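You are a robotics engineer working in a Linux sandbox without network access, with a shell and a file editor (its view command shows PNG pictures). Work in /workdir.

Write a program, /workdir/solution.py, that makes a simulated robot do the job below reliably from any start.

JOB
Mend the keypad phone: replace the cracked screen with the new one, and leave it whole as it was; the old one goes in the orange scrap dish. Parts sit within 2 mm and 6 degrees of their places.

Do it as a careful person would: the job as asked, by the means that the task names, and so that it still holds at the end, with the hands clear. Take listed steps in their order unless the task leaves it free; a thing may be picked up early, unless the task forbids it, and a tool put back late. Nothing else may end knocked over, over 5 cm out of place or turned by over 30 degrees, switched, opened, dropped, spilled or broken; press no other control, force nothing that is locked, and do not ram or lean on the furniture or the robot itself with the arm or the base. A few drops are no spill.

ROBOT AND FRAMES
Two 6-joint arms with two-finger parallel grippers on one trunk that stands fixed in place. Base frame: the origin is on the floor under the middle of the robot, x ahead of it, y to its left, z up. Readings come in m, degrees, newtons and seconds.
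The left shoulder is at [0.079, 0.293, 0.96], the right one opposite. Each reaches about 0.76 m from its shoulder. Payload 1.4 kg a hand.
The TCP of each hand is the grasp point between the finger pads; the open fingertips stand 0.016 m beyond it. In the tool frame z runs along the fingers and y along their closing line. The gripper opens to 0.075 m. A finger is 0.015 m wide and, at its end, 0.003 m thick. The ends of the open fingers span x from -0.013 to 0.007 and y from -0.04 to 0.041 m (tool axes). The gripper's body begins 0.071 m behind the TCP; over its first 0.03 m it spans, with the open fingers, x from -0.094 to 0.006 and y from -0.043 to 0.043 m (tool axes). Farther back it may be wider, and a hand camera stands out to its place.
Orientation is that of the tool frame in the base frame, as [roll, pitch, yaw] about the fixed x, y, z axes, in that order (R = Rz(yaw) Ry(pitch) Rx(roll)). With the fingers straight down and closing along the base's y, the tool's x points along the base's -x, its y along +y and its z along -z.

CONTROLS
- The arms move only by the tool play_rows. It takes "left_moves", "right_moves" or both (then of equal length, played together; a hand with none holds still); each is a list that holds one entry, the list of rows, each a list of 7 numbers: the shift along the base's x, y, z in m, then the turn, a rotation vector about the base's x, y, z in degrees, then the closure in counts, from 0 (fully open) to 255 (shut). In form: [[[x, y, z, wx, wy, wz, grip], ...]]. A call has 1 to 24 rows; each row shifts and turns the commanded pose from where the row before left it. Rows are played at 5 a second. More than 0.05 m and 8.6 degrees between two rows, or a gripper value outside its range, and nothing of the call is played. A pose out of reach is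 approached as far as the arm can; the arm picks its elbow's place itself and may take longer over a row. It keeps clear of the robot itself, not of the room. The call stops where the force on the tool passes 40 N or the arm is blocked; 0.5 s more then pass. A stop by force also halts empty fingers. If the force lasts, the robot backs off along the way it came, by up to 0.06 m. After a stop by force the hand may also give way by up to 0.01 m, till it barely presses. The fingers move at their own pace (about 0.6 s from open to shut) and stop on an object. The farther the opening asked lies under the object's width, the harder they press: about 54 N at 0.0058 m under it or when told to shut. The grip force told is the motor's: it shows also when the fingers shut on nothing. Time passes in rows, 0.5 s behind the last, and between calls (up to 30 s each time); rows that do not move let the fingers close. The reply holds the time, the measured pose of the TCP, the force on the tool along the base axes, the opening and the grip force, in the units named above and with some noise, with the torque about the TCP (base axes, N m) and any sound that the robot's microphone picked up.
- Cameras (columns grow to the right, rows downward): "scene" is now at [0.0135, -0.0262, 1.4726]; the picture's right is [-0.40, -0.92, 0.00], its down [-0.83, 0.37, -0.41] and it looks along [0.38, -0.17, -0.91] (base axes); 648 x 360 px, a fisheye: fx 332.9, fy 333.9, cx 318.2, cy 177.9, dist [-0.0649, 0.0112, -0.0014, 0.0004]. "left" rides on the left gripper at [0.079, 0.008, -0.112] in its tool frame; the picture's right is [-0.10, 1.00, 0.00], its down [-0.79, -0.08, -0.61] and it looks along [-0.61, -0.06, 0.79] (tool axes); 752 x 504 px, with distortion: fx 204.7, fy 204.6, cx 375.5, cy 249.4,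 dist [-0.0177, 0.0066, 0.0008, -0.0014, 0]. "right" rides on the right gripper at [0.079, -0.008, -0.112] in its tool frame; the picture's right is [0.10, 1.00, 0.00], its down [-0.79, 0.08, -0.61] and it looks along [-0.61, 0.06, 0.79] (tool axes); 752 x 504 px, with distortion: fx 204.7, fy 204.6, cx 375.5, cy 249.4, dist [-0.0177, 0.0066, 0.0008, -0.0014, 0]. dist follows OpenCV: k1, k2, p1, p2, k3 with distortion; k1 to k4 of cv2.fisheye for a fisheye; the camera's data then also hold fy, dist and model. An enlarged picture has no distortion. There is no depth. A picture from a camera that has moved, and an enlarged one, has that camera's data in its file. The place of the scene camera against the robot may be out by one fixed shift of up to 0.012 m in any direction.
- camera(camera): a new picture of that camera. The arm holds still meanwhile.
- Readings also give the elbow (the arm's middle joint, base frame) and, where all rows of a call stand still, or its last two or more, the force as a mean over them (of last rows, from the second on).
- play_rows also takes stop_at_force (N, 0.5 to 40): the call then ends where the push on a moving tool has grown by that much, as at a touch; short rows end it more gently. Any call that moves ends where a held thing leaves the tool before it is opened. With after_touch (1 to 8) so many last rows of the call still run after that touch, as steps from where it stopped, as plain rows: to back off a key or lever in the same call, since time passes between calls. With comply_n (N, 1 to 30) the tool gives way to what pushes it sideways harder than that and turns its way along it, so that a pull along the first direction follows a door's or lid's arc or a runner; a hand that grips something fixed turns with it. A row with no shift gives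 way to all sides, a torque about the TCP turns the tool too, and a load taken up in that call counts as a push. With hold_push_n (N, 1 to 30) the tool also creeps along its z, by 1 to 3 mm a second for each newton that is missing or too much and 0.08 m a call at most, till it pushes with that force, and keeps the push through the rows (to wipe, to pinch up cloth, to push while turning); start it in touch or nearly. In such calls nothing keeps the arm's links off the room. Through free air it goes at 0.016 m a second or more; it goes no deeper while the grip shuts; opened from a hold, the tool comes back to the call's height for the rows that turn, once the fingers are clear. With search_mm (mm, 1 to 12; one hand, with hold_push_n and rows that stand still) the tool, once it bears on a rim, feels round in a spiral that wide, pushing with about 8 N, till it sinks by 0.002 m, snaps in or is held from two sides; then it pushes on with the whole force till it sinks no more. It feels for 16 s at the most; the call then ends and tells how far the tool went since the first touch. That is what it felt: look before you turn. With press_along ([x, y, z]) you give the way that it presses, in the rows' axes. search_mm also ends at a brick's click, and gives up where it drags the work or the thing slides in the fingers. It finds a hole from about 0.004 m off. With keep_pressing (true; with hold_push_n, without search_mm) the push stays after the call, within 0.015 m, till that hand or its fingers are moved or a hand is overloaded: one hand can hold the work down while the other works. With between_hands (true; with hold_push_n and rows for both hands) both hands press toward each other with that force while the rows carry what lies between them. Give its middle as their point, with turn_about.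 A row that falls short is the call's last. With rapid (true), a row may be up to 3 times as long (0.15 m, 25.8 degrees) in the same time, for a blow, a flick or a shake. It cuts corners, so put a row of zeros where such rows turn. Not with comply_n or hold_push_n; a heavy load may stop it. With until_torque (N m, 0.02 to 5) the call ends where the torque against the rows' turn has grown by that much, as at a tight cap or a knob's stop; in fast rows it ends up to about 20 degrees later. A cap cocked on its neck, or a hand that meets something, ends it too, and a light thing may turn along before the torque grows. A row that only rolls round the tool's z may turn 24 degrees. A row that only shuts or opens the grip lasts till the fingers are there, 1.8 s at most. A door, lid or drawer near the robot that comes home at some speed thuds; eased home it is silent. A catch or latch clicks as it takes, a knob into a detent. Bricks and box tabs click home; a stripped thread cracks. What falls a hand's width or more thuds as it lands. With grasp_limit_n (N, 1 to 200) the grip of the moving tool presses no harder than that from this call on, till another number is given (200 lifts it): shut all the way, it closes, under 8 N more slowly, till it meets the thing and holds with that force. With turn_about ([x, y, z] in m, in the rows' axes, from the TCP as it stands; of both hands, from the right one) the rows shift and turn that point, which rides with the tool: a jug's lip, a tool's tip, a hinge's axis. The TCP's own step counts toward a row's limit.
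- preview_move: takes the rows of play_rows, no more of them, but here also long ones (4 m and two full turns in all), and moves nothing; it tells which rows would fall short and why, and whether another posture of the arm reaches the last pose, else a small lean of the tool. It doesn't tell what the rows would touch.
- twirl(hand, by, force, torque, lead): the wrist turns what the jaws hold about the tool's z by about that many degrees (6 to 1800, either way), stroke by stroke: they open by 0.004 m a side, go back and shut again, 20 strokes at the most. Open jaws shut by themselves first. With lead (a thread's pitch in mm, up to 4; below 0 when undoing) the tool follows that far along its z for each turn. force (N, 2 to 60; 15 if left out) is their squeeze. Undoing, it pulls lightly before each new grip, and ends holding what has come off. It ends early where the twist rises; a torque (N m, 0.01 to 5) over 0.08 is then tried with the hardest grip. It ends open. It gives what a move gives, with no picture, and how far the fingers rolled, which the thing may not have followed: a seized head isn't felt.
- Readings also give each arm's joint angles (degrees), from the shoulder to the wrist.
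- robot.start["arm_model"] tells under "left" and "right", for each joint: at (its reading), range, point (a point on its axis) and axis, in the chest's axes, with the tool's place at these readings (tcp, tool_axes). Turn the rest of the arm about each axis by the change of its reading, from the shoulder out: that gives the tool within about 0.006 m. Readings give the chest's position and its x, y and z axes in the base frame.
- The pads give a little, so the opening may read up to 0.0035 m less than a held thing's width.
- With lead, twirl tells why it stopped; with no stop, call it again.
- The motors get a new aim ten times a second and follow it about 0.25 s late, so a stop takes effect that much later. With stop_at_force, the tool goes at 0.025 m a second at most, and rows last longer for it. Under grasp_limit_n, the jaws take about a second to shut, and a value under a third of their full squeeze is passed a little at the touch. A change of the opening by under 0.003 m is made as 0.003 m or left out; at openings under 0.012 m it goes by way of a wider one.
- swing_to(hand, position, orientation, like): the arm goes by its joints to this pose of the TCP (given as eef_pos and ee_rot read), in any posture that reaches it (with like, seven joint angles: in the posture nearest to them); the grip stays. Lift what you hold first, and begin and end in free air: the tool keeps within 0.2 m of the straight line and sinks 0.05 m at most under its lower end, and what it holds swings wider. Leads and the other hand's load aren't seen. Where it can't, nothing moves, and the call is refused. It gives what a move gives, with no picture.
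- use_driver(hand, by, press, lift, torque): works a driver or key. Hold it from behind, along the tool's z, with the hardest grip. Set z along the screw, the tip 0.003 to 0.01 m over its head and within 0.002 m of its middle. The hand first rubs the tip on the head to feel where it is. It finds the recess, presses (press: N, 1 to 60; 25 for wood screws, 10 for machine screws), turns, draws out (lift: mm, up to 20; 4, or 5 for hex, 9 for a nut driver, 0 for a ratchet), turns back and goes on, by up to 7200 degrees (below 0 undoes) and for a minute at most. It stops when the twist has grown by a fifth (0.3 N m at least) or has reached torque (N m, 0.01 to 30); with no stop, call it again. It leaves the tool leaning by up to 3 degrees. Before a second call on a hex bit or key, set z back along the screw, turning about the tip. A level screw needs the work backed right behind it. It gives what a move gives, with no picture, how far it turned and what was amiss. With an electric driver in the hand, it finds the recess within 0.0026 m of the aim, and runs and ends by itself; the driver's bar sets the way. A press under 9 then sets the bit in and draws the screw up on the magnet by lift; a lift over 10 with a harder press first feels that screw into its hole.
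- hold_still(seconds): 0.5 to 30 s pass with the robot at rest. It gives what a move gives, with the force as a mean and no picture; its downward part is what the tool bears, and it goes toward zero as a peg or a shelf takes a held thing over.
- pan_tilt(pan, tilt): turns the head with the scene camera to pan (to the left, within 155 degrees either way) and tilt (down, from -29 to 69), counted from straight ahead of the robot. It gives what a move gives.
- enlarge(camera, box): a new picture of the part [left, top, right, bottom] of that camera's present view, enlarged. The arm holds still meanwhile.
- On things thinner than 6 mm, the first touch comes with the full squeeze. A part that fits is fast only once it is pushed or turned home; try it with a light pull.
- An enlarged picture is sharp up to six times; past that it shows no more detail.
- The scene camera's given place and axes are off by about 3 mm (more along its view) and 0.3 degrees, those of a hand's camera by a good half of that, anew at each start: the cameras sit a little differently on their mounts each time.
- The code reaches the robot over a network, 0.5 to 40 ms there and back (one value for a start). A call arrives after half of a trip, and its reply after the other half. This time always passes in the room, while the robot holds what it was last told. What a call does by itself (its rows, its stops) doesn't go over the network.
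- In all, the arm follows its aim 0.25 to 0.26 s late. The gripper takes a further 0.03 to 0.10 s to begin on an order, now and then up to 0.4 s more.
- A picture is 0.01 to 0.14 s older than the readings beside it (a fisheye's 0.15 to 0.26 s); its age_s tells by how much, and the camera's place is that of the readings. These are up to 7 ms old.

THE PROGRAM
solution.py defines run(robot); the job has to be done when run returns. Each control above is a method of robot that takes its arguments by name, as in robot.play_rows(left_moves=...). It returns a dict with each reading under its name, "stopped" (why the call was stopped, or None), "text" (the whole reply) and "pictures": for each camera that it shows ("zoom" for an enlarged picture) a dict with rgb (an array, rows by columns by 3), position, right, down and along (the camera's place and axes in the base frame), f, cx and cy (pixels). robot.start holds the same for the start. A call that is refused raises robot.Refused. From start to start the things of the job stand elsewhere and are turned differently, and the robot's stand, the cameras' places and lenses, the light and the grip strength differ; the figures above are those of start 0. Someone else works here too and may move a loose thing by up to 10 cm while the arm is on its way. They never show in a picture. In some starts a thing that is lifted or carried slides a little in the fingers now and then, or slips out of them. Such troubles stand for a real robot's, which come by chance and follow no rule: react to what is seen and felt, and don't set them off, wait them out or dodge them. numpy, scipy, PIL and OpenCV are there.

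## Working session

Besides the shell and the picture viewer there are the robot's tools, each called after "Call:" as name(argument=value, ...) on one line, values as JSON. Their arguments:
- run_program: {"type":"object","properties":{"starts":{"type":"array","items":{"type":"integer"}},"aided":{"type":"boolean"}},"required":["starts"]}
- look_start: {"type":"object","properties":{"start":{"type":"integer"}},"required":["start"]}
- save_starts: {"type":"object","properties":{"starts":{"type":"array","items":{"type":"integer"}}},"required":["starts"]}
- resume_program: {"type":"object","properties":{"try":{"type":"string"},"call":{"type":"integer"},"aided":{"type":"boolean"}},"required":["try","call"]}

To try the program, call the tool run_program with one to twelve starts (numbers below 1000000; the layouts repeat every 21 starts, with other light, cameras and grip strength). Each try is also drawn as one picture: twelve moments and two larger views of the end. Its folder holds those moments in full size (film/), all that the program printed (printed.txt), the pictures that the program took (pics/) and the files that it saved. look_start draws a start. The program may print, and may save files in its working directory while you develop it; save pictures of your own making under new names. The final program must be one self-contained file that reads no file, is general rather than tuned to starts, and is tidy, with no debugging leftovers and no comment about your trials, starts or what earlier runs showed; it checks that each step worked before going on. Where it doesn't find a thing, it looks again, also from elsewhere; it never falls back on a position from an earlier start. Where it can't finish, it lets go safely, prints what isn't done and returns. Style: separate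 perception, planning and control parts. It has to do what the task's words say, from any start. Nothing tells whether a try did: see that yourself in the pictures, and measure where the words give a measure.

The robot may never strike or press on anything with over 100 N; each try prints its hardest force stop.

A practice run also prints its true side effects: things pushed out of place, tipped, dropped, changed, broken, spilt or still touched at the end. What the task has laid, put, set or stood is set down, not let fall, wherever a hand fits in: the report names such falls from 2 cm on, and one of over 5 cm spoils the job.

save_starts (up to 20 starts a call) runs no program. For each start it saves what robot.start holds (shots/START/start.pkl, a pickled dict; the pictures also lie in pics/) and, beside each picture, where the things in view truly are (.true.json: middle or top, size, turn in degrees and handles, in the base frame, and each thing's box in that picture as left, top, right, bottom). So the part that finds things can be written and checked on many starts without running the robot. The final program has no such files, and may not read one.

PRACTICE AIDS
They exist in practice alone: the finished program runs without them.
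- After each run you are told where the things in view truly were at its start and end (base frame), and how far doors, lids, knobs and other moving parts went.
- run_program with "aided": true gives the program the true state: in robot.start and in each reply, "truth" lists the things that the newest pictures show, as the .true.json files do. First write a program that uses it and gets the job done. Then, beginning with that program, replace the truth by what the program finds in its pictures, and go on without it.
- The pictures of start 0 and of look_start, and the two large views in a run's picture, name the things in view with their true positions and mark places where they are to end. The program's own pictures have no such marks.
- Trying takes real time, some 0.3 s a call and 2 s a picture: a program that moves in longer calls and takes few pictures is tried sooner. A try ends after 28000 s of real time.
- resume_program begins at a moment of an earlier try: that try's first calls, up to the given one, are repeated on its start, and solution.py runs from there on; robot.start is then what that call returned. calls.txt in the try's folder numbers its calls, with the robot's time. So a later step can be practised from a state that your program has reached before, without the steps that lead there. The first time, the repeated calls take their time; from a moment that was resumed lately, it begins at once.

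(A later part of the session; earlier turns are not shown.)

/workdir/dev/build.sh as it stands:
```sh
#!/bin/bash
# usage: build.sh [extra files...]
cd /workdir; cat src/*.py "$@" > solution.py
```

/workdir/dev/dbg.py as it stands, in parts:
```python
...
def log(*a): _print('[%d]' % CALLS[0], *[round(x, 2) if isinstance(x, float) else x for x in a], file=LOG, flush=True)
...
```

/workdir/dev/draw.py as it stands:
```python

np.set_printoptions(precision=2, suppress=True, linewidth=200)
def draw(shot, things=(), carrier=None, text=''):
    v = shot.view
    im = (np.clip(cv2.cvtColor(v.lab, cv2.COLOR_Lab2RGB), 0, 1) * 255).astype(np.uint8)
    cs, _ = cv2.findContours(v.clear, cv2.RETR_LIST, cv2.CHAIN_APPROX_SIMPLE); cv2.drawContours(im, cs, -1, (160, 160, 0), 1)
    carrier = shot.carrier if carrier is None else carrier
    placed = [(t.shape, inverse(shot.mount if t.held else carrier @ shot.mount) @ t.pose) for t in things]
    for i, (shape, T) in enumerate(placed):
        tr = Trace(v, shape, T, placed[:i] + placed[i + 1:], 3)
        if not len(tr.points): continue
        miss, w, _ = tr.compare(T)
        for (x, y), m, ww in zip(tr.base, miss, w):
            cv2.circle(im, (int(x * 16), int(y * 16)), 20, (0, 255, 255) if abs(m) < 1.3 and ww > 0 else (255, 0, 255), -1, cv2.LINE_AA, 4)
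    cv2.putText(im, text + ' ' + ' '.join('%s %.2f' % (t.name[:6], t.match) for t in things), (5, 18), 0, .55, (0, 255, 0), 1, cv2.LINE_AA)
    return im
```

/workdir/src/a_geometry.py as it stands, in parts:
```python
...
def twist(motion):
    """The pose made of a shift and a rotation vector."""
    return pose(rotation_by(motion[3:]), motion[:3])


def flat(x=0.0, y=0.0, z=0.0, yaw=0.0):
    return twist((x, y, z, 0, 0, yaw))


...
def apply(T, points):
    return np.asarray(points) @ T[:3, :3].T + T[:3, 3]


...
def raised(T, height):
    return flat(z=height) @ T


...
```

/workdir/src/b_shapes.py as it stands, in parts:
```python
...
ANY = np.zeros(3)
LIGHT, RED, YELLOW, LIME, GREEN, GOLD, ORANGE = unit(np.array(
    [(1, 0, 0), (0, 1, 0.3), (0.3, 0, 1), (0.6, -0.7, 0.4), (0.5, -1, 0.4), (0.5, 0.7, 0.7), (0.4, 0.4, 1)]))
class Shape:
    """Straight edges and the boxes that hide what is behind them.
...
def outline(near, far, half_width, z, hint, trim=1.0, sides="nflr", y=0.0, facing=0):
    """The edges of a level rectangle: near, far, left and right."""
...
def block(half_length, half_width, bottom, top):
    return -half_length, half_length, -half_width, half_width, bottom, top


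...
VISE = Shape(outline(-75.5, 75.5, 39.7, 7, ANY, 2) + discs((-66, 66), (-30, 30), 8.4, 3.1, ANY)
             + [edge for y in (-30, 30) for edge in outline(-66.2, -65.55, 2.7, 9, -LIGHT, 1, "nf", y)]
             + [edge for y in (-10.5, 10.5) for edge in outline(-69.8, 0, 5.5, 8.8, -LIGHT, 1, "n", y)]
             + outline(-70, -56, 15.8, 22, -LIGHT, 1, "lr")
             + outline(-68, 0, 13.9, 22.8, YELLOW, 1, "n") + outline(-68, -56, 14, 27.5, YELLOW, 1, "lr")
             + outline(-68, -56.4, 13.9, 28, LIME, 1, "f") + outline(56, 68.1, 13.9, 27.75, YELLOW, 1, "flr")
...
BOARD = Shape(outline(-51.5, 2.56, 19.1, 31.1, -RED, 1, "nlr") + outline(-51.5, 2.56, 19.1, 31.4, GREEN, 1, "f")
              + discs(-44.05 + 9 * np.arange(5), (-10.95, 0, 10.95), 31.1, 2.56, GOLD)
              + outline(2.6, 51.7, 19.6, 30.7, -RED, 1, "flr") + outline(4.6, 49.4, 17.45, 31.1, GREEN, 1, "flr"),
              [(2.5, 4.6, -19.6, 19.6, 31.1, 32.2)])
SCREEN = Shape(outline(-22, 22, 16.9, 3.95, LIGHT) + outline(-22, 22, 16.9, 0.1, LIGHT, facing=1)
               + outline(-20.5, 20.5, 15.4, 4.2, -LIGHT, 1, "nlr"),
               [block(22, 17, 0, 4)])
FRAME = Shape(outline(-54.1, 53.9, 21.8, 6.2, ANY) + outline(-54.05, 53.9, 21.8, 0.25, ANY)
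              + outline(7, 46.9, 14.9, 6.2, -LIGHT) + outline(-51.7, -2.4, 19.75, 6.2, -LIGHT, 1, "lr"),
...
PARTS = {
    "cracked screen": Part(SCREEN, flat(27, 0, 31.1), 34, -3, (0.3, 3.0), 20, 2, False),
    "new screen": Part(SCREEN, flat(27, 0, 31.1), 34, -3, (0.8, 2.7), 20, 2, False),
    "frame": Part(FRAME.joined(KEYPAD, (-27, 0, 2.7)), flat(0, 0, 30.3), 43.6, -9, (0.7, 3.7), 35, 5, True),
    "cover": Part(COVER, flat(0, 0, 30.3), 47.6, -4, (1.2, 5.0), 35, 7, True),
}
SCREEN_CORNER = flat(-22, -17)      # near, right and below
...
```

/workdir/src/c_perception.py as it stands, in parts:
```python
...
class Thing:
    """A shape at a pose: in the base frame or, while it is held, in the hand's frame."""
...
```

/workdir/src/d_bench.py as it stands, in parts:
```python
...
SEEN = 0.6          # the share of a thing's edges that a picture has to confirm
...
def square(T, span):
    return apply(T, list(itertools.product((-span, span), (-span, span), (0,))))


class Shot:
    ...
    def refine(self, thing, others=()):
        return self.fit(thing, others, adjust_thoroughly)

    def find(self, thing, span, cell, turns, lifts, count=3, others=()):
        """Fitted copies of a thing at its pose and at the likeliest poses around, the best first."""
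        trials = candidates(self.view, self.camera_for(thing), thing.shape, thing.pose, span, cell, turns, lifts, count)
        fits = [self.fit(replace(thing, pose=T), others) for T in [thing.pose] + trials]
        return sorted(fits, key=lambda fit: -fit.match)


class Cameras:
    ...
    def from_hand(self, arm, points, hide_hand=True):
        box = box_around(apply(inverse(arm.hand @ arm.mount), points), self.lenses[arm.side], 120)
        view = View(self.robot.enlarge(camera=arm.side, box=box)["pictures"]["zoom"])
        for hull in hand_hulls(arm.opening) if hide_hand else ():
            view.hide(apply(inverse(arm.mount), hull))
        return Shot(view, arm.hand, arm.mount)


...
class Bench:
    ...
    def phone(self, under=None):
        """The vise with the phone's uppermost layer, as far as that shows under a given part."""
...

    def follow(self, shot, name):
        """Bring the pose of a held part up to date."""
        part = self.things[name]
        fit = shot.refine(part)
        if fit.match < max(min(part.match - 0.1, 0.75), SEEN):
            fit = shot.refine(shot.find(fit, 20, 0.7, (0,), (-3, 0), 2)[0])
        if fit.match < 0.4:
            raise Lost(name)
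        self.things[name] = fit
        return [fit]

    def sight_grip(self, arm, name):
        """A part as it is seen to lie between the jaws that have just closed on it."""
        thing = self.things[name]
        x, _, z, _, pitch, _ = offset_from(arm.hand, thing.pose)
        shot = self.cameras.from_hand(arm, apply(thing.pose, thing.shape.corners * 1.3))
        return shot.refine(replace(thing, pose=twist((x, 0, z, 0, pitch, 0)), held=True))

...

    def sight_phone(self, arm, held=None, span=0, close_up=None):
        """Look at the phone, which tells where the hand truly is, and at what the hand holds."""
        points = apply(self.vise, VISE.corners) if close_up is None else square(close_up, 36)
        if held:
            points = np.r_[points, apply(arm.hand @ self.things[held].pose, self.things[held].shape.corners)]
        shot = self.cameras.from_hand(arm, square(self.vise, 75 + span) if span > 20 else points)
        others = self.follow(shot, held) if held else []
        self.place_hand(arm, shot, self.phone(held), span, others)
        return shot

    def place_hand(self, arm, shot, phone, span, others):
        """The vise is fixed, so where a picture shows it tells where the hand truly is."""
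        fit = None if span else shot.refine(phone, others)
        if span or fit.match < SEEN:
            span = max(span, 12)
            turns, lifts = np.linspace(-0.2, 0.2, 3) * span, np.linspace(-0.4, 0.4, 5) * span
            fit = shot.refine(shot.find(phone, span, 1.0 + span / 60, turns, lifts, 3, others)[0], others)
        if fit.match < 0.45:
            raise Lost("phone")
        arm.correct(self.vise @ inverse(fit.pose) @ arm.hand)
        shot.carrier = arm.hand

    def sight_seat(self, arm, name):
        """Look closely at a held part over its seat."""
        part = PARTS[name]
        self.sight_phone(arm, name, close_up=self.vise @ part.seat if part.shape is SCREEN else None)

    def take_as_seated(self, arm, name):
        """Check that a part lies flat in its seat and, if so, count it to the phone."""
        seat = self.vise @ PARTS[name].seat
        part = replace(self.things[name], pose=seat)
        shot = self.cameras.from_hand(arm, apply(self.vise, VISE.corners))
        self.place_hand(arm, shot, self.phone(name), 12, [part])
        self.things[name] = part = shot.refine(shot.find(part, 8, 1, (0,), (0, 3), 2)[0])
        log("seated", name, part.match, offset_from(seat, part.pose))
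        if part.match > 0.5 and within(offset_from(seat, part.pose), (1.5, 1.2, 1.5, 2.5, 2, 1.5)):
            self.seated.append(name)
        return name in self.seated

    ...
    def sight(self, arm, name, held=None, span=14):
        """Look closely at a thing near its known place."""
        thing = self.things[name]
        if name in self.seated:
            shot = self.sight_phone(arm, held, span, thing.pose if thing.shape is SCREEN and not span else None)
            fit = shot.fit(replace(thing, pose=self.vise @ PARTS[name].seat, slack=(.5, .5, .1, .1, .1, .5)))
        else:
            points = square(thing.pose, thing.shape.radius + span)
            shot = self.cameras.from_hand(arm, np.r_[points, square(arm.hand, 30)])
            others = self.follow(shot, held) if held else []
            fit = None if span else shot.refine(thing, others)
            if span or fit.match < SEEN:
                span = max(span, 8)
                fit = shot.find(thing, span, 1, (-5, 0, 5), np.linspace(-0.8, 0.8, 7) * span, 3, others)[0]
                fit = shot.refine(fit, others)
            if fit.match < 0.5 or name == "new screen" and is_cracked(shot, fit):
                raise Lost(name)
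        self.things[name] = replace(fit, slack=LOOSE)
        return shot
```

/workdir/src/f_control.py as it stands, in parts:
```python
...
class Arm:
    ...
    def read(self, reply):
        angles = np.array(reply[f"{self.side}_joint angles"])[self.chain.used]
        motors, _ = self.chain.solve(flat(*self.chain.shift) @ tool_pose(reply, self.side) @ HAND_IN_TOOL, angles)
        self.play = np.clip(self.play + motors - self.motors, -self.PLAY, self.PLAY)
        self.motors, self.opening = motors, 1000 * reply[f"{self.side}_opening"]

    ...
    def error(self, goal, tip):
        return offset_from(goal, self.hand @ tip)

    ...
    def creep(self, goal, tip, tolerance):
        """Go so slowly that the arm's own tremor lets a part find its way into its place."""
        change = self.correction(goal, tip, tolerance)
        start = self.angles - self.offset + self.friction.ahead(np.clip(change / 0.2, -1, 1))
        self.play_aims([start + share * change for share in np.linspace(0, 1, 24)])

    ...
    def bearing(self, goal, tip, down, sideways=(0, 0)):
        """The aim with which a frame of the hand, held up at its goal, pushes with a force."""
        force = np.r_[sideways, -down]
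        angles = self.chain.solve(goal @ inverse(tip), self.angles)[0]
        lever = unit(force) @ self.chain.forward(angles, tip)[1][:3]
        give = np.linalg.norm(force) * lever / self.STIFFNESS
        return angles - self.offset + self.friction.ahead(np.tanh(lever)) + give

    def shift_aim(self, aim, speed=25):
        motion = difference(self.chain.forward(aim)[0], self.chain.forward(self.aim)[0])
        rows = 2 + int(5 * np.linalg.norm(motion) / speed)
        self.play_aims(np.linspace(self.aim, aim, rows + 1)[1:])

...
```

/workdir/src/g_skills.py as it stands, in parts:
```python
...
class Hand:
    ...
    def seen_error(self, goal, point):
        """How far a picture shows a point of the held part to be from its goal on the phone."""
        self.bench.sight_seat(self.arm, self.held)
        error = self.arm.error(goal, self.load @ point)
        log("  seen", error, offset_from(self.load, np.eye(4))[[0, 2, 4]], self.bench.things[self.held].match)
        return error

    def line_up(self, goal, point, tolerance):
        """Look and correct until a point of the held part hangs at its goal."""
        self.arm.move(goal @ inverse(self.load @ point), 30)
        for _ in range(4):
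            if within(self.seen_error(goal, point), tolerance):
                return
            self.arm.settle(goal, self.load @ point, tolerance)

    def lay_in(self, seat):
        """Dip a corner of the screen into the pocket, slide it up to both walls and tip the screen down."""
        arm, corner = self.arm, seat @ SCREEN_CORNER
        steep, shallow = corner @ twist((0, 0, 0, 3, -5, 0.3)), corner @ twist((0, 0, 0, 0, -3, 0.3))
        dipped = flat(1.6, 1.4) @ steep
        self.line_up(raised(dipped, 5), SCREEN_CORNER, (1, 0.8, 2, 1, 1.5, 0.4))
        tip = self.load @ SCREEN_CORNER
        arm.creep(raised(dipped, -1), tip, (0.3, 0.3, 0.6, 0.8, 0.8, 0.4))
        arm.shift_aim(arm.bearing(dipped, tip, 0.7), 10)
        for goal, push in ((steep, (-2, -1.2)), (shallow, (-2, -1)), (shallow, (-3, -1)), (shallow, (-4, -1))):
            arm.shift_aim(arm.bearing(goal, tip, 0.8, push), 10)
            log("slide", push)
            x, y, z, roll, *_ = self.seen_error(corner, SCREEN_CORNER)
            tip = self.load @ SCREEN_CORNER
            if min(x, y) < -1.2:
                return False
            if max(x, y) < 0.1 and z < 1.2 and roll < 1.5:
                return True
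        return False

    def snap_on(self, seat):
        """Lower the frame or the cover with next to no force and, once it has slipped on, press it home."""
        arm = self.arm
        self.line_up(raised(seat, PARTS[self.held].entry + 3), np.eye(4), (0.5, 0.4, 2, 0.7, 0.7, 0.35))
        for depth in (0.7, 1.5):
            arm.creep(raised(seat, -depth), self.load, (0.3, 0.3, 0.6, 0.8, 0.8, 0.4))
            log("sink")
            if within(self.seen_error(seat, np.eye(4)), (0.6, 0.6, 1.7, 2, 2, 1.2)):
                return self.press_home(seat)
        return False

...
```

```bash
cd /workdir && python - <<'EOF'
def sub(f, a, b, n=1):
    s = open(f).read(); assert a in s, (f, a); open(f, 'w').write(s.replace(a, b, n))
f='src/b_shapes.py'
sub(f, '31.1, 32.2)])', '31.1, 33)])')
s=open(f).read(); a=s.index('SCREEN = Shape('); b=s.index('FRAME = Shape(')
s=s[:a]+'''SCREEN = Shape(outline(-22, 22, 16.9, 3.95, LIGHT, 1, "nfflr") + outline(-22, 22, 16.9, 0.1, LIGHT, facing=1)
               + outline(-20.5, 0, 15.4, 4.2, -LIGHT, 1, "nlr") + outline(0, 20.5, 15.4, 4.2, ANY, 1, "lr"),
               [block(22, 17, 0, 4)])
'''+s[b:]
open(f,'w').write(s)
sub(f, '(0.8, 2.7), 20, 2, False', '(1.2, 2.9), 20, 2, False')
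f='src/d_bench.py'
sub(f, '''    def follow(self, shot, name):
        """Bring the pose of a held part up to date."""
        part = self.things[name]
        fit = shot.refine(part)
        if fit.match < max(min(part.match - 0.1, 0.75), SEEN):
            fit = shot.refine(shot.find(fit, 20, 0.7, (0,), (-3, 0), 2)[0])
''', '''    def follow(self, shot, name):
        """Bring the pose of a held part up to date."""
        part, others = self.things[name], [self.phone(name)]
        fit = shot.refine(part, others)
        if fit.match < max(min(part.match - 0.1, 0.75), SEEN):
            fit = shot.refine(shot.find(fit, 20, 0.7, (0,), (-3, 0), 2, others)[0], others)
''')
s=open(f).read(); a=s.index('    def sight_phone'); b=s.index('    def place_hand')
s=s[:a]+'''    def sight_phone(self, arm, held=None, span=0, close_up=None):
        """Look at the phone, which tells where the hand truly is, and at what the hand holds."""
        points = square(self.vise, 75 + span) if span > 20 else self.view_of_seat(close_up)
        if held:
            points = np.r_[points, apply(arm.hand @ self.things[held].pose, self.things[held].shape.corners * 1.3)]
        shot = self.cameras.from_hand(arm, points)
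        self.place_hand(arm, shot, self.phone(held), span, self.follow(shot, held) if held else [])
        return shot

    def view_of_seat(self, name):
        """The points that a picture has to cover to show how a part lies in the phone."""
        if name and PARTS[name].shape is SCREEN:
            return square(self.vise @ PARTS[name].seat, 36)
        return apply(self.vise, VISE.corners)

'''+s[b:]
a=s.index('    def sight_seat'); b=s.index('    def take_as_seated')
s=s[:a]+s[b:]
open(f,'w').write(s)
sub(f, '''        shot = self.cameras.from_hand(arm, apply(self.vise, VISE.corners))
        self.place_hand(arm, shot, self.phone(name), 12, [part])
        self.things[name] = part = shot.refine(shot.find(part, 8, 1, (0,), (0, 3), 2)[0])
''', '''        shot, phone = self.cameras.from_hand(arm, self.view_of_seat(name)), self.phone(name)
        self.place_hand(arm, shot, phone, 0, [part])
        part = shot.refine(part, [phone])
        if part.match < 0.8:
            part = shot.refine(shot.find(part, 8, 1, (0,), (0, 3), 2, [phone])[0], [phone])
        self.things[name] = part
''')
sub(f, '''            shot = self.sight_phone(arm, held, span, thing.pose if thing.shape is SCREEN and not span else None)
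            fit = shot.fit(replace(thing, pose=self.vise @ PARTS[name].seat, slack=(.5, .5, .1, .1, .1, .5)))
''', '''            shot = self.sight_phone(arm, held, span, None if span else name)
            seated = replace(thing, pose=self.vise @ PARTS[name].seat, slack=(.5, .5, .1, .1, .1, .5))
            fit = shot.fit(seated, [Thing("board", BOARD, self.vise)])
''')
sub(f, '''        return shot.refine(replace(thing, pose=twist((x, 0, z, 0, pitch, 0)), held=True))''',
       '''        gripped = replace(thing, pose=twist((x, 0, z, 0, pitch, 0)), held=True)
        return shot.refine(gripped, [Thing("board", BOARD, self.vise)])''')
f='src/g_skills.py'
sub(f, "self.bench.sight_seat(self.arm, self.held)", "self.bench.sight_phone(self.arm, self.held, close_up=self.held)")
s=open(f).read(); a=s.index('    def lay_in'); b=s.index('    def snap_on')
s=s[:a]+'''    def lay_in(self, seat):
        """Dip a corner of the screen into the pocket, slide it up to both walls and bring its near edge down."""
        arm, corner = self.arm, seat @ SCREEN_CORNER
        on_corner, on_edge = corner @ twist((0, 0, 0, 3, -4.5, 0.3)), corner @ twist((0, 0, 0, 0, -4.5, 0.3))
        dipped = flat(1.6, 1.4) @ on_corner
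        self.line_up(raised(dipped, 5), SCREEN_CORNER, (1, 0.8, 2, 1, 1.5, 0.4))
        tip = self.load @ SCREEN_CORNER
        arm.creep(raised(dipped, -1), tip, (0.3, 0.3, 0.6, 0.8, 0.8, 0.4))
        arm.shift_aim(arm.bearing(dipped, tip, 0.7), 10)
        arm.shift_aim(arm.bearing(on_corner, tip, 0.8, (-2, -1.2)), 10)
        for push in (2, 3, 4):
            arm.shift_aim(arm.bearing(on_edge, tip, 0.8, (-push, -1)), 10)
            self.seen_error(corner, SCREEN_CORNER)
            x, y, z, *_ = arm.error(corner, tip)
            log("slide", push, arm.error(corner, tip))
            if min(x, y) < -1.2:
                return False
            if max(x, y) < 0.1 and z < 1.2:
                return True
        return False

'''+s[b:]
open(f,'w').write(s)
EOF
dev/build.sh dev/draw.py dev/dbg.py
```

```text
(no output)
```

Call:
run_program(starts=[5,6,7,8,9,10])

```text
start 5: the program ran to its end; ended at 772 s after 451 calls; force stops 0; side effects: none; picture: runs/041_start5/film.png
truly, at the start (base frame, m): new screen middle [0.521, 0.183, 0.766], turned -91.0 degrees; keypad middle [0.488, 0.05, 0.786], turned -90.0 degrees; front cover middle [0.515, 0.05, 0.784], turned -90.0 degrees; cracked screen middle [0.542, 0.05, 0.783], turned -90.0 degrees; orange scrap dish top [0.466, -0.103, 0.754], turned -69.0 degrees; screen rest middle [0.464, 0.218, 0.757], turned -91.0 degrees; scrap dish middle [0.466, -0.103, 0.76], turned -69.0 degrees; kitchen scale tare button middle [0.634, 0.115, 0.769], slid to -0.0 (shut 0.0, open 0.002); kitchen scale middle [0.72, 0.17, 0.759], turned -90.0 degrees
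truly, at the end (base frame, m): new screen middle [0.571, -0.025, 0.752], turned -133.0 degrees; keypad middle [0.464, 0.248, 0.769], turned -91.0 degrees; screen frame middle [0.49, 0.247, 0.766], turned -91.0 degrees; front cover middle [0.395, 0.088, 0.754], turned 180.0 degrees; cracked screen middle [0.468, -0.105, 0.756], turned -144.0 degrees; orange scrap dish top [0.467, -0.103, 0.754], turned -69.0 degrees; screen rest middle [0.464, 0.218, 0.757], turned -91.0 degrees; scrap dish middle [0.467, -0.103, 0.76], turned -69.0 degrees
truly, parts that move: kitchen scale tare button slides from 0 (shut) to 2 (open) mm: -0 at the start, -0 to -0 on the way, -0 at the end; tweezer leg turns from 0 (shut) to 3 (open) degrees: -0 at the start, -0 to -0 on the way, -0 at the end
[106] Trouble: the new screen is not where it was expected.
[231] Trouble: the new screen does not go in.
[339] Trouble: the new screen does not go in.
[428] Trouble: the phone is not where it was expected.
[432] Trouble: the new screen is not where it was expected.
[446] Trouble: the new screen is not where it was expected.
[451] Not done: put in the new screen; press the frame back on; press the cover back on.

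start 6: the program ran to its end; ended at 291 s after 192 calls; force stops 0; side effects: none; picture: runs/041_start6/film.png
truly, at the start (base frame, m): new screen middle [0.524, 0.233, 0.766], turned -95.0 degrees; keypad middle [0.488, 0.15, 0.786], turned -90.0 degrees; front cover middle [0.515, 0.15, 0.784], turned -90.0 degrees; cracked screen middle [0.542, 0.15, 0.783], turned -90.0 degrees; orange scrap dish top [0.496, -0.05, 0.754], turned -54.0 degrees; screen rest middle [0.469, 0.272, 0.757], turned -95.0 degrees; scrap dish middle [0.496, -0.05, 0.76], turned -54.0 degrees; kitchen scale tare button middle [0.634, 0.215, 0.769], slid to -0.0 (shut 0.0, open 0.002)
truly, at the end (base frame, m): new screen middle [0.542, 0.15, 0.783], turned -90.0 degrees; keypad middle [0.488, 0.15, 0.786], turned -90.0 degrees; screen frame middle [0.515, 0.15, 0.783], turned -90.0 degrees; front cover middle [0.515, 0.15, 0.784], turned -90.0 degrees; cracked screen middle [0.496, -0.051, 0.756], turned -129.0 degrees; orange scrap dish top [0.496, -0.051, 0.754], turned -54.0 degrees; screen rest middle [0.469, 0.272, 0.757], turned -95.0 degrees; scrap dish middle [0.496, -0.051, 0.76], turned -54.0 degrees
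truly, parts that move: kitchen scale tare button slides from 0 (shut) to 2 (open) mm: -0 at the start, -0 to -0 on the way, -0 at the end; tweezer leg turns from 0 (shut) to 3 (open) degrees: -0 at the start, -0 to -0 on the way, -0 at the end
[192] The phone is mended.

start 7: the program ran to its end; ended at 512 s after 312 calls; force stops 0; side effects: none; picture: runs/041_start7/film.png
truly, at the start (base frame, m): new screen middle [0.576, 0.24, 0.766], turned -103.0 degrees; keypad middle [0.538, 0.15, 0.786], turned -90.0 degrees; front cover middle [0.565, 0.15, 0.784], turned -90.0 degrees; cracked screen middle [0.592, 0.15, 0.783], turned -90.0 degrees; orange scrap dish top [0.467, 0.035, 0.754], turned -87.0 degrees; scrap dish middle [0.467, 0.035, 0.76], turned -87.0 degrees; screen rest middle [0.527, 0.286, 0.757], turned -103.0 degrees; kitchen scale tare button middle [0.684, 0.215, 0.769], slid to -0.0 (shut 0.0, open 0.002)
truly, at the end (base frame, m): new screen middle [0.433, 0.156, 0.752], turned -85.0 degrees; keypad middle [0.534, 0.317, 0.769], turned -103.0 degrees; screen frame middle [0.56, 0.311, 0.766], turned -103.0 degrees; front cover middle [0.603, 0.054, 0.754], turned -90.0 degrees; cracked screen middle [0.466, 0.037, 0.756], turned -102.0 degrees; orange scrap dish top [0.467, 0.035, 0.754], turned -87.0 degrees; screen rest middle [0.527, 0.286, 0.757], turned -103.0 degrees
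truly, parts that move: kitchen scale tare button slides from 0 (shut) to 2 (open) mm: -0 at the start, -0 to -0 on the way, -0 at the end; tweezer leg turns from 0 (shut) to 3 (open) degrees: -0 at the start, -0 to -0 on the way, -0 at the end
[104] Trouble: the new screen is not where it was expected.
[230] Trouble: the new screen does not go in.
[290] Trouble: the phone is not where it was expected.
[300] Trouble: the phone is not where it was expected.
[312] Not done: put in the new screen; press the frame back on; press the cover back on.

start 8: the program ran to its end; ended at 328 s after 214 calls; force stops 0; side effects: none; picture: runs/041_start8/film.png
truly, at the start (base frame, m): new screen middle [0.439, 0.196, 0.766], turned -100.0 degrees; keypad middle [0.388, 0.1, 0.786], turned -90.0 degrees; front cover middle [0.415, 0.1, 0.784], turned -90.0 degrees; cracked screen middle [0.442, 0.1, 0.783], turned -90.0 degrees; orange scrap dish top [0.34, -0.001, 0.754], turned -105.0 degrees; scrap dish middle [0.34, -0.001, 0.76], turned -105.0 degrees; screen rest middle [0.387, 0.239, 0.757], turned -100.0 degrees; kitchen scale tare button middle [0.534, 0.165, 0.769], slid to -0.0 (shut 0.0, open 0.002); kitchen scale middle [0.62, 0.22, 0.759], turned -90.0 degrees
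truly, at the end (base frame, m): new screen middle [0.442, 0.1, 0.783], turned -90.0 degrees; keypad middle [0.388, 0.1, 0.786], turned -90.0 degrees; screen frame middle [0.415, 0.1, 0.783], turned -90.0 degrees; front cover middle [0.415, 0.1, 0.784], turned -90.0 degrees; cracked screen middle [0.341, -0.003, 0.756], turned -120.0 degrees; orange scrap dish top [0.34, -0.001, 0.754], turned -105.0 degrees; screen rest middle [0.387, 0.239, 0.757], turned -100.0 degrees; kitchen scale tare button middle [0.534, 0.165, 0.769], slid to -0.0 (shut 0.0, open 0.002); scrap dish middle [0.34, -0.001, 0.76], turned -105.0 degrees
truly, parts that move: kitchen scale tare button slides from 0 (shut) to 2 (open) mm: -0 at the start, -0 to -0 on the way, -0 at the end; tweezer leg turns from 0 (shut) to 3 (open) degrees: -0 at the start, -0 to -0 on the way, -0 at the end
[214] The phone is mended.

start 9: the program ran to its end; ended at 419 s after 259 calls; force stops 0; side effects: none; picture: runs/041_start9/film.png
truly, at the start (base frame, m): new screen middle [0.553, 0.159, 0.766], turned -92.0 degrees; keypad middle [0.488, 0.05, 0.786], turned -90.0 degrees; front cover middle [0.515, 0.05, 0.784], turned -90.0 degrees; cracked screen middle [0.542, 0.05, 0.783], turned -90.0 degrees; orange scrap dish top [0.559, -0.085, 0.754], turned -87.0 degrees; screen rest middle [0.496, 0.194, 0.757], turned -92.0 degrees; kitchen scale tare button middle [0.634, 0.115, 0.769], slid to -0.0 (shut 0.0, open 0.002); scrap dish middle [0.559, -0.085, 0.76], turned -87.0 degrees; kitchen scale middle [0.72, 0.17, 0.759], turned -90.0 degrees
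truly, at the end (base frame, m): new screen middle [0.542, 0.05, 0.783], turned -90.0 degrees; keypad middle [0.488, 0.05, 0.786], turned -90.0 degrees; screen frame middle [0.515, 0.05, 0.783], turned -90.0 degrees; front cover middle [0.515, 0.05, 0.784], turned -90.0 degrees; cracked screen middle [0.558, -0.087, 0.756], turned -71.0 degrees; orange scrap dish top [0.56, -0.085, 0.754], turned -87.0 degrees; screen rest middle [0.496, 0.194, 0.757], turned -92.0 degrees
truly, parts that move: kitchen scale tare button slides from 0 (shut) to 2 (open) mm: -0 at the start, -0 to -0 on the way, -0 at the end; tweezer leg turns from 0 (shut) to 3 (open) degrees: -0 at the start, -0 to -0 on the way, -0 at the end
[130] Trouble: the new screen is not where it was expected.
[220] Trouble: the cover is not where it was expected.
[259] The phone is mended.

start 10: the program ran to its end; ended at 761 s after 452 calls; force stops 0; side effects: none; picture: runs/041_start10/film.png
truly, at the start (base frame, m): new screen middle [0.481, 0.078, 0.766], turned -99.0 degrees; keypad middle [0.438, 0.0, 0.786], turned -90.0 degrees; front cover middle [0.465, 0.0, 0.784], turned -90.0 degrees; cracked screen middle [0.492, 0.0, 0.783], turned -90.0 degrees; orange scrap dish top [0.502, -0.107, 0.754], turned -118.0 degrees; screen rest middle [0.429, 0.12, 0.757], turned -99.0 degrees; kitchen scale tare button middle [0.584, 0.065, 0.769], slid to -0.0 (shut 0.0, open 0.002); scrap dish middle [0.502, -0.107, 0.76], turned -118.0 degrees; kitchen scale middle [0.67, 0.12, 0.759], turned -90.0 degrees
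truly, at the end (base frame, m): new screen middle [0.344, -0.003, 0.752], turned -88.0 degrees; keypad middle [0.434, 0.153, 0.769], turned -98.0 degrees; screen frame middle [0.46, 0.149, 0.766], turned -98.0 degrees; front cover middle [0.376, -0.098, 0.754], turned -90.0 degrees; cracked screen middle [0.502, -0.107, 0.756], turned -43.0 degrees; orange scrap dish top [0.502, -0.107, 0.754], turned -118.0 degrees; screen rest middle [0.429, 0.12, 0.757], turned -99.0 degrees; scrap dish middle [0.502, -0.107, 0.76], turned -118.0 degrees
truly, parts that move: kitchen scale tare button slides from 0 (shut) to 2 (open) mm: -0 at the start, -0 to -0 on the way, -0 at the end; tweezer leg turns from 0 (shut) to 3 (open) degrees: -0 at the start, -0 to -0 on the way, -0 at the end
[244] Trouble: the new screen does not go in.
[343] Trouble: the phone is not where it was expected.
[367] Trouble: the phone is not where it was expected.
[440] Trouble: the phone is not where it was expected.
[452] Not done: put in the new screen; press the frame back on; press the cover back on.
```

```bash
cd /workdir; for s in 5 7 10; do echo "=== $s"; grep -A42 "put in the new" runs/041_start$s/log.txt | head -46; done
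```

```text
=== 5
[101] == put in the new screen None
[106] Trouble: the new screen is not where it was expected.
[110] == put in the new screen None
[121] grip new screen 32.8 2.29 2.94 0.74
[128]   seen [ 0.14 -0.06 -0.81 -0.39 -0.32 -0.74] [ -1.44   2.56 -29.03] 0.74
[133]   seen [ 0.48 -1.43  0.3   0.22 -0.18  0.08] [ -1.44   2.58 -29.04] 0.71
[136]   seen [ 0.75 -0.24  0.25  0.36  0.1   0.02] [ -1.56   2.65 -29.02] 0.71
[141]   seen [-0.95 -0.21  0.29  0.44 -1.28  0.29] [ -0.05   1.84 -33.03] 0.79
[141] slide 2 [ 0.86 -0.39 -2.02  0.81 -5.3   0.28]
[143]   seen [-0.82 -0.28  0.37 -0.16 -1.18 -0.07] [ -0.39   1.91 -32.94] 0.76
[143] slide 3 [ 0.64 -0.47 -1.83  0.15 -5.1  -0.04]
[145]   seen [-0.74 -0.29  0.31  0.02 -1.17 -0.03] [ -0.45   1.98 -33.04] 0.77
[145] slide 4 [ 0.66 -0.48 -1.86  0.35 -5.19  0.  ]
[149]   seen [-0.24 -2.53 -1.74 -0.52  0.28 -0.74] [ -1.87   2.73 -32.98] 0.72
[151]   seen [ 0.88 -0.79  1.13  0.14  0.14  0.23] [ -2.42   3.03 -32.8 ] 0.64
[156]   seen [-0.52 -0.3   0.15  0.26 -1.81  0.17] [ -0.52   2.1  -36.31] 0.86
[156] slide 2 [ 1.62 -0.38 -2.03  0.69 -5.31 -0.01]
[158]   seen [-0.7  -0.29  0.19  0.3  -1.56  0.  ] [ -0.46   2.05 -36.52] 0.85
[158] slide 3 [ 1.52 -0.41 -2.07  0.57 -5.28 -0.14]
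[160]   seen [-0.72 -0.3   0.18  0.43 -1.69  0.05] [ -0.44   2.04 -36.52] 0.84
[160] slide 4 [ 1.52 -0.43 -2.1   0.74 -5.41 -0.12]
[164]   seen [-1.21 -3.45  0.03 -0.29  0.52 -0.47] [ -1.55   2.51 -36.57] 0.74
[166]   seen [-0.66 -0.48 -1.39  0.24  0.4   0.02] [ -1.82   2.61 -36.53] 0.75
[171]   seen [-0.51 -0.27  0.08  0.52 -2.2   0.  ] [ -0.63   2.12 -39.25] 0.91
[171] slide 2 [ 0.95 -0.46 -1.45  0.95 -4.92  0.2 ]
[173]   seen [-0.65 -0.28  0.11  0.57 -2.03  0.02] [ -0.5    2.04 -39.64] 0.9
[173] slide 3 [ 0.99 -0.47 -1.6   0.88 -5.15  0.25]
[175]   seen [-0.63 -0.26  0.08  0.45 -2.   -0.06] [ -0.55   2.06 -40.05] 0.92
[175] slide 4 [ 0.98 -0.47 -1.75  0.78 -5.52  0.18]
[179]   seen [-1.06 -3.72 -1.31 -0.37  0.1  -0.04] [ -1.53   2.41 -40.09] 0.78
[183]   seen [ 0.12 -0.09 -0.56 -0.17 -0.02 -0.18] [ -1.54   2.38 -40.16] 0.74
[188]   seen [ 0.02 -0.33 -0.08  0.84 -2.22  0.38] [ -1.01   2.24 -42.99] 0.87
[188] slide 2 [ 0.66 -0.15 -1.3   1.17 -5.04  0.09]
[190]   seen [-0.25 -0.34 -0.09  0.85 -2.14  0.34] [ -0.73   2.17 -43.1 ] 0.9
[190] slide 3 [ 0.69 -0.19 -1.32  0.89 -5.07  0.09]
[192]   seen [-0.32 -0.32 -0.1   0.87 -2.19  0.26] [ -0.7    2.14 -43.13] 0.89
[192] slide 4 [ 0.68 -0.19 -1.37  0.91 -5.15  0.08]
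[196]   seen [-1.98 -4.6   0.14 -0.58  0.74 -0.55] [ -1.2    2.19 -43.41] 0.88
[198]   seen [-0.28 -0.41  0.48  0.32  0.48 -0.17] [ -1.07   2.15 -43.45] 0.89
[203]   seen [ 1.92 -0.3  -0.12  0.93 -2.78  0.24] [ -1.85   2.31 -45.94] 0.87
[203] slide 2 [ 1.28 -0.23 -0.96  1.18 -5.27  0.18]
[205]   seen [ 1.59 -0.33 -0.12  0.45 -2.18  0.18] [ -1.83   2.3  -46.22] 0.87
[205] slide 3 [ 1.   -0.31 -1.05  0.63 -4.95  0.16]
[207]   seen [ 1.27 -0.45 -0.14  0.43 -2.27  0.36] [ -1.82   2.3  -46.38] 0.87
[207] slide 4 [ 0.63 -0.31 -1.14  0.63 -5.2   0.13]
--
=== 7
[99] == put in the new screen None
[104] Trouble: the new screen is not where it was expected.
[108] == put in the new screen None
[121] grip new screen 33.0 3.02 3.67 0.77
[130] grip new screen 33.0 2.51 2.8 0.78
[137]   seen [-0.   -0.51  0.09 -0.11  0.27 -0.03] [ -0.99   2.62 -30.  ] 0.75
[142]   seen [-0.71 -0.2   0.13  1.36 -0.66 -0.01] [ -0.36   2.3  -33.99] 0.86
[142] slide 2 [ 0.27 -0.27 -1.66  1.46 -4.66  0.24]
[144]   seen [-0.6  -0.24  0.11  1.14 -0.6   0.02] [ -0.46   2.32 -34.3 ] 0.95
[144] slide 3 [ 0.3  -0.31 -1.81  1.37 -4.91  0.27]
[146]   seen [-0.64 -0.24  0.2   1.09 -0.54  0.04] [ -0.45   2.31 -34.39] 0.95
[146] slide 4 [ 0.27 -0.3  -1.78  1.33 -4.94  0.28]
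[150]   seen [-2.07 -2.18  0.41 -0.34  0.09 -0.11] [ -0.72   2.46 -34.32] 0.76
[152]   seen [ 0.33  0.37  0.02  0.4  -0.28  0.26] [ -1.49   2.81 -34.26] 0.73
[157]   seen [-3.07 -0.53  1.28  1.09 -0.41  1.23] [  2.44   1.2  -38.41] 0.73
[157] slide 2 [ 0.82 -0.42 -1.77  1.08 -4.55  0.13]
[159]   seen [-0.49 -0.27  0.1   0.72 -0.78  0.05] [ -0.49   2.33 -38.31] 0.93
[159] slide 3 [ 0.82 -0.46 -1.87  0.94 -4.83  0.16]
[161]   seen [-0.51 -0.25  0.06  0.71 -0.79  0.05] [ -0.49   2.35 -38.75] 0.94
[161] slide 4 [ 0.85 -0.45 -2.    0.79 -5.28  0.18]
[165]   seen [-0.92 -4.29 -0.16 -0.43  0.23 -0.56] [ -0.82   2.45 -38.86] 0.9
[167]   seen [1.18 0.25 0.26 0.27 0.09 0.13] [ -0.96   2.52 -38.84] 0.88
[169]   seen [ 1.05 -0.14  0.19  0.22  0.17 -0.04] [ -1.07   2.54 -38.84] 0.86
[171]   seen [ 0.53 -0.1   0.56  0.22  0.31 -0.01] [ -1.02   2.52 -38.84] 0.88
[176]   seen [ 1.13 -0.29 -0.18  0.82 -2.22  0.11] [ -0.82   2.44 -41.31] 0.93
[176] slide 2 [ 1.5  -0.32 -1.17  0.89 -4.69  0.14]
[178]   seen [ 0.92 -0.29 -0.27  0.6  -2.18  0.07] [ -0.8    2.42 -41.82] 0.92
[178] slide 3 [ 1.37 -0.34 -1.48  0.7  -5.17  0.17]
[180]   seen [ 0.01 -0.29 -0.18  0.55 -1.    0.08] [ -0.77   2.41 -42.94] 0.91
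[180] slide 4 [ 0.53 -0.31 -1.84  0.76 -5.1   0.1 ]
[184]   seen [-1.36 -3.42 -0.61 -0.58  0.47 -0.38] [ -1.35   2.53 -43.03] 0.86
[186]   seen [-0.47 -0.83  1.19 -0.12  0.23 -0.17] [ -1.19   2.52 -43.07] 0.87
[188]   seen [-0.35 -0.17  0.46  0.05  0.28 -0.18] [ -1.26   2.51 -43.03] 0.88
[193]   seen [ 0.84 -0.45 -0.12  1.14 -1.66  0.35] [ -1.33   2.51 -46.68] 0.81
[193] slide 2 [ 0.97 -0.32 -1.43  1.14 -5.31  0.18]
[195]   seen [ 0.92 -0.39 -0.14  0.85 -1.32  0.37] [ -1.48   2.51 -46.81] 0.82
[195] slide 3 [ 0.93 -0.32 -1.5   0.85 -5.09  0.29]
[197]   seen [ 0.65 -0.44 -0.1   0.75 -1.53  0.35] [ -1.37   2.5  -46.87] 0.81
[197] slide 4 [ 0.77 -0.35 -1.49  0.77 -5.37  0.25]
[201]   seen [-1.94 -3.71 -0.83  0.01  0.58 -0.39] [ -1.42   2.49 -46.97] 0.89
[203]   seen [ 0.63  0.06  1.08  0.02  0.1  -0.27] [ -2.19   2.65 -46.99] 0.88
[208]   seen [ 1.46 -0.13 -0.44  0.96 -3.56 -0.09] [ -2.25   2.64 -48.24] 0.86
[208] slide 2 [ 1.58 -0.31 -0.89  0.99 -4.82  0.2 ]
[210]   seen [ 1.48 -0.17 -0.47  0.68 -3.09 -0.13] [ -2.39   2.65 -49.1 ] 0.84
[210] slide 3 [ 1.51 -0.35 -1.22  0.75 -5.2   0.14]
--
=== 10
[126] == put in the new screen None
[141] grip new screen 33.1 2.41 2.51 0.8
[148]   seen [ 1.27 -0.49  0.79 -0.05 -0.13  0.26] [ -2.34   2.79 -30.97] 0.69
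[152]   seen [-0.1   0.07 -0.91  0.02  0.09 -0.22] [ -2.42   2.82 -30.99] 0.67
[157]   seen [-1.01 -0.29  0.4   0.49 -1.1   0.21] [ -0.79   2.   -35.3 ] 0.9
[157] slide 2 [ 0.92 -0.4  -1.98  0.93 -5.41  0.15]
[159]   seen [-0.68 -0.3   0.28  0.42 -0.89  0.07] [ -1.25   2.21 -35.34] 0.94
[159] slide 3 [ 0.79 -0.43 -1.91  0.83 -5.24  0.02]
[161]   seen [-0.71 -0.29  0.23  0.44 -1.04 -0.01] [ -1.23   2.2  -35.33] 0.94
[161] slide 4 [ 0.79 -0.41 -1.97  0.85 -5.38 -0.04]
[165]   seen [-3.32 -3.28 -0.88 -0.14  0.76 -0.53] [ -1.72   2.36 -35.35] 0.77
[167]   seen [ 0.14 -0.07 -0.04  0.24  0.36  0.26] [ -2.22   2.62 -35.25] 0.76
[172]   seen [-0.79 -0.29  0.23  0.53 -1.61  0.16] [ -1.07   2.13 -39.05] 0.91
[172] slide 2 [ 0.71 -0.41 -1.7   1.1  -5.41  0.37]
[174]   seen [-0.75 -0.28  0.13  0.66 -1.55  0.02] [ -1.19   2.16 -39.29] 0.91
[174] slide 3 [ 0.65 -0.41 -1.77  0.95 -5.6   0.23]
[176]   seen [-0.78 -0.27  0.12  0.56 -1.57  0.01] [ -1.17   2.15 -39.4 ] 0.92
[176] slide 4 [ 0.65 -0.41 -1.83  0.86 -5.72  0.21]
[180]   seen [-2.88 -0.99 -0.81  0.04  0.78 -0.29] [ -2.08   2.43 -39.62] 0.88
[183]   seen [ 0.42  0.17  0.04  0.25 -0.22  0.25] [ -1.99   2.4  -39.64] 0.87
[188]   seen [-0.1  -0.31 -0.09  1.1  -2.23  0.51] [ -1.58   2.3  -42.53] 0.88
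[188] slide 2 [ 0.45 -0.21 -1.24  1.35 -5.12  0.29]
[190]   seen [-0.63 -0.34 -0.06  1.   -1.86  0.32] [ -1.23   2.18 -43.17] 0.91
[190] slide 3 [ 0.3  -0.24 -1.5   1.07 -5.39  0.1 ]
[192]   seen [-0.62 -0.34 -0.08  1.06 -1.89  0.28] [ -1.26   2.2  -43.3 ] 0.9
[192] slide 4 [ 0.31 -0.23 -1.54  1.15 -5.55  0.09]
[196]   seen [-1.94 -1.73  0.64 -0.18  0.6  -0.3 ] [ -2.02   2.33 -43.46] 0.86
[199]   seen [ 0.33 -0.25  0.57  0.37 -0.2   0.04] [ -2.1    2.37 -43.47] 0.86
[204]   seen [ 0.81 -0.41 -0.25  1.11 -2.04  0.54] [ -2.44   2.37 -46.72] 0.87
[204] slide 2 [ 0.61 -0.25 -1.46  1.4  -5.28  0.29]
[206]   seen [ 0.95 -0.39 -0.26  0.72 -1.88  0.52] [ -2.56   2.36 -46.85] 0.88
[206] slide 3 [ 0.65 -0.23 -1.53  1.01 -5.25  0.3 ]
[208]   seen [ 0.9  -0.4  -0.27  0.69 -2.01  0.5 ] [ -2.49   2.37 -46.96] 0.87
[208] slide 4 [ 0.68 -0.27 -1.56  0.95 -5.49  0.28]
[212]   seen [-3.48 -2.38 -0.15 -0.07  0.4  -0.53] [ -2.39   2.39 -47.04] 0.87
[215]   seen [-0.91  0.29 -0.64  0.11 -0.16  0.19] [ -2.28   2.33 -46.97] 0.85
[220]   seen [ 0.51 -0.35 -0.27  0.46 -4.39  0.05] [ -2.25   2.31 -47.92] 0.86
[220] slide 2 [ 0.71 -0.56 -0.73  0.9  -5.34  0.38]
[222]   seen [ 0.63 -0.29 -0.3   0.22 -4.3  -0.14] [ -2.49   2.36 -48.21] 0.86
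[222] slide 3 [ 0.66 -0.61 -0.84  0.67 -5.54  0.36]
[224]   seen [ 0.83 -0.39 -0.37  0.28 -4.43 -0.03] [ -2.67   2.36 -48.28] 0.83
[224] slide 4 [ 0.65 -0.61 -0.89  0.53 -5.75  0.33]
[228]   seen [-2.5  -1.6  -0.94 -0.01  0.28 -0.46] [ -2.45   2.36 -48.36] 0.87
--
[245] == put in the new screen 402.6
[249]   seen [-0.24  1.51  0.11  0.05  0.37  0.18] [ -3.01   2.43 -48.9 ] 0.86
```

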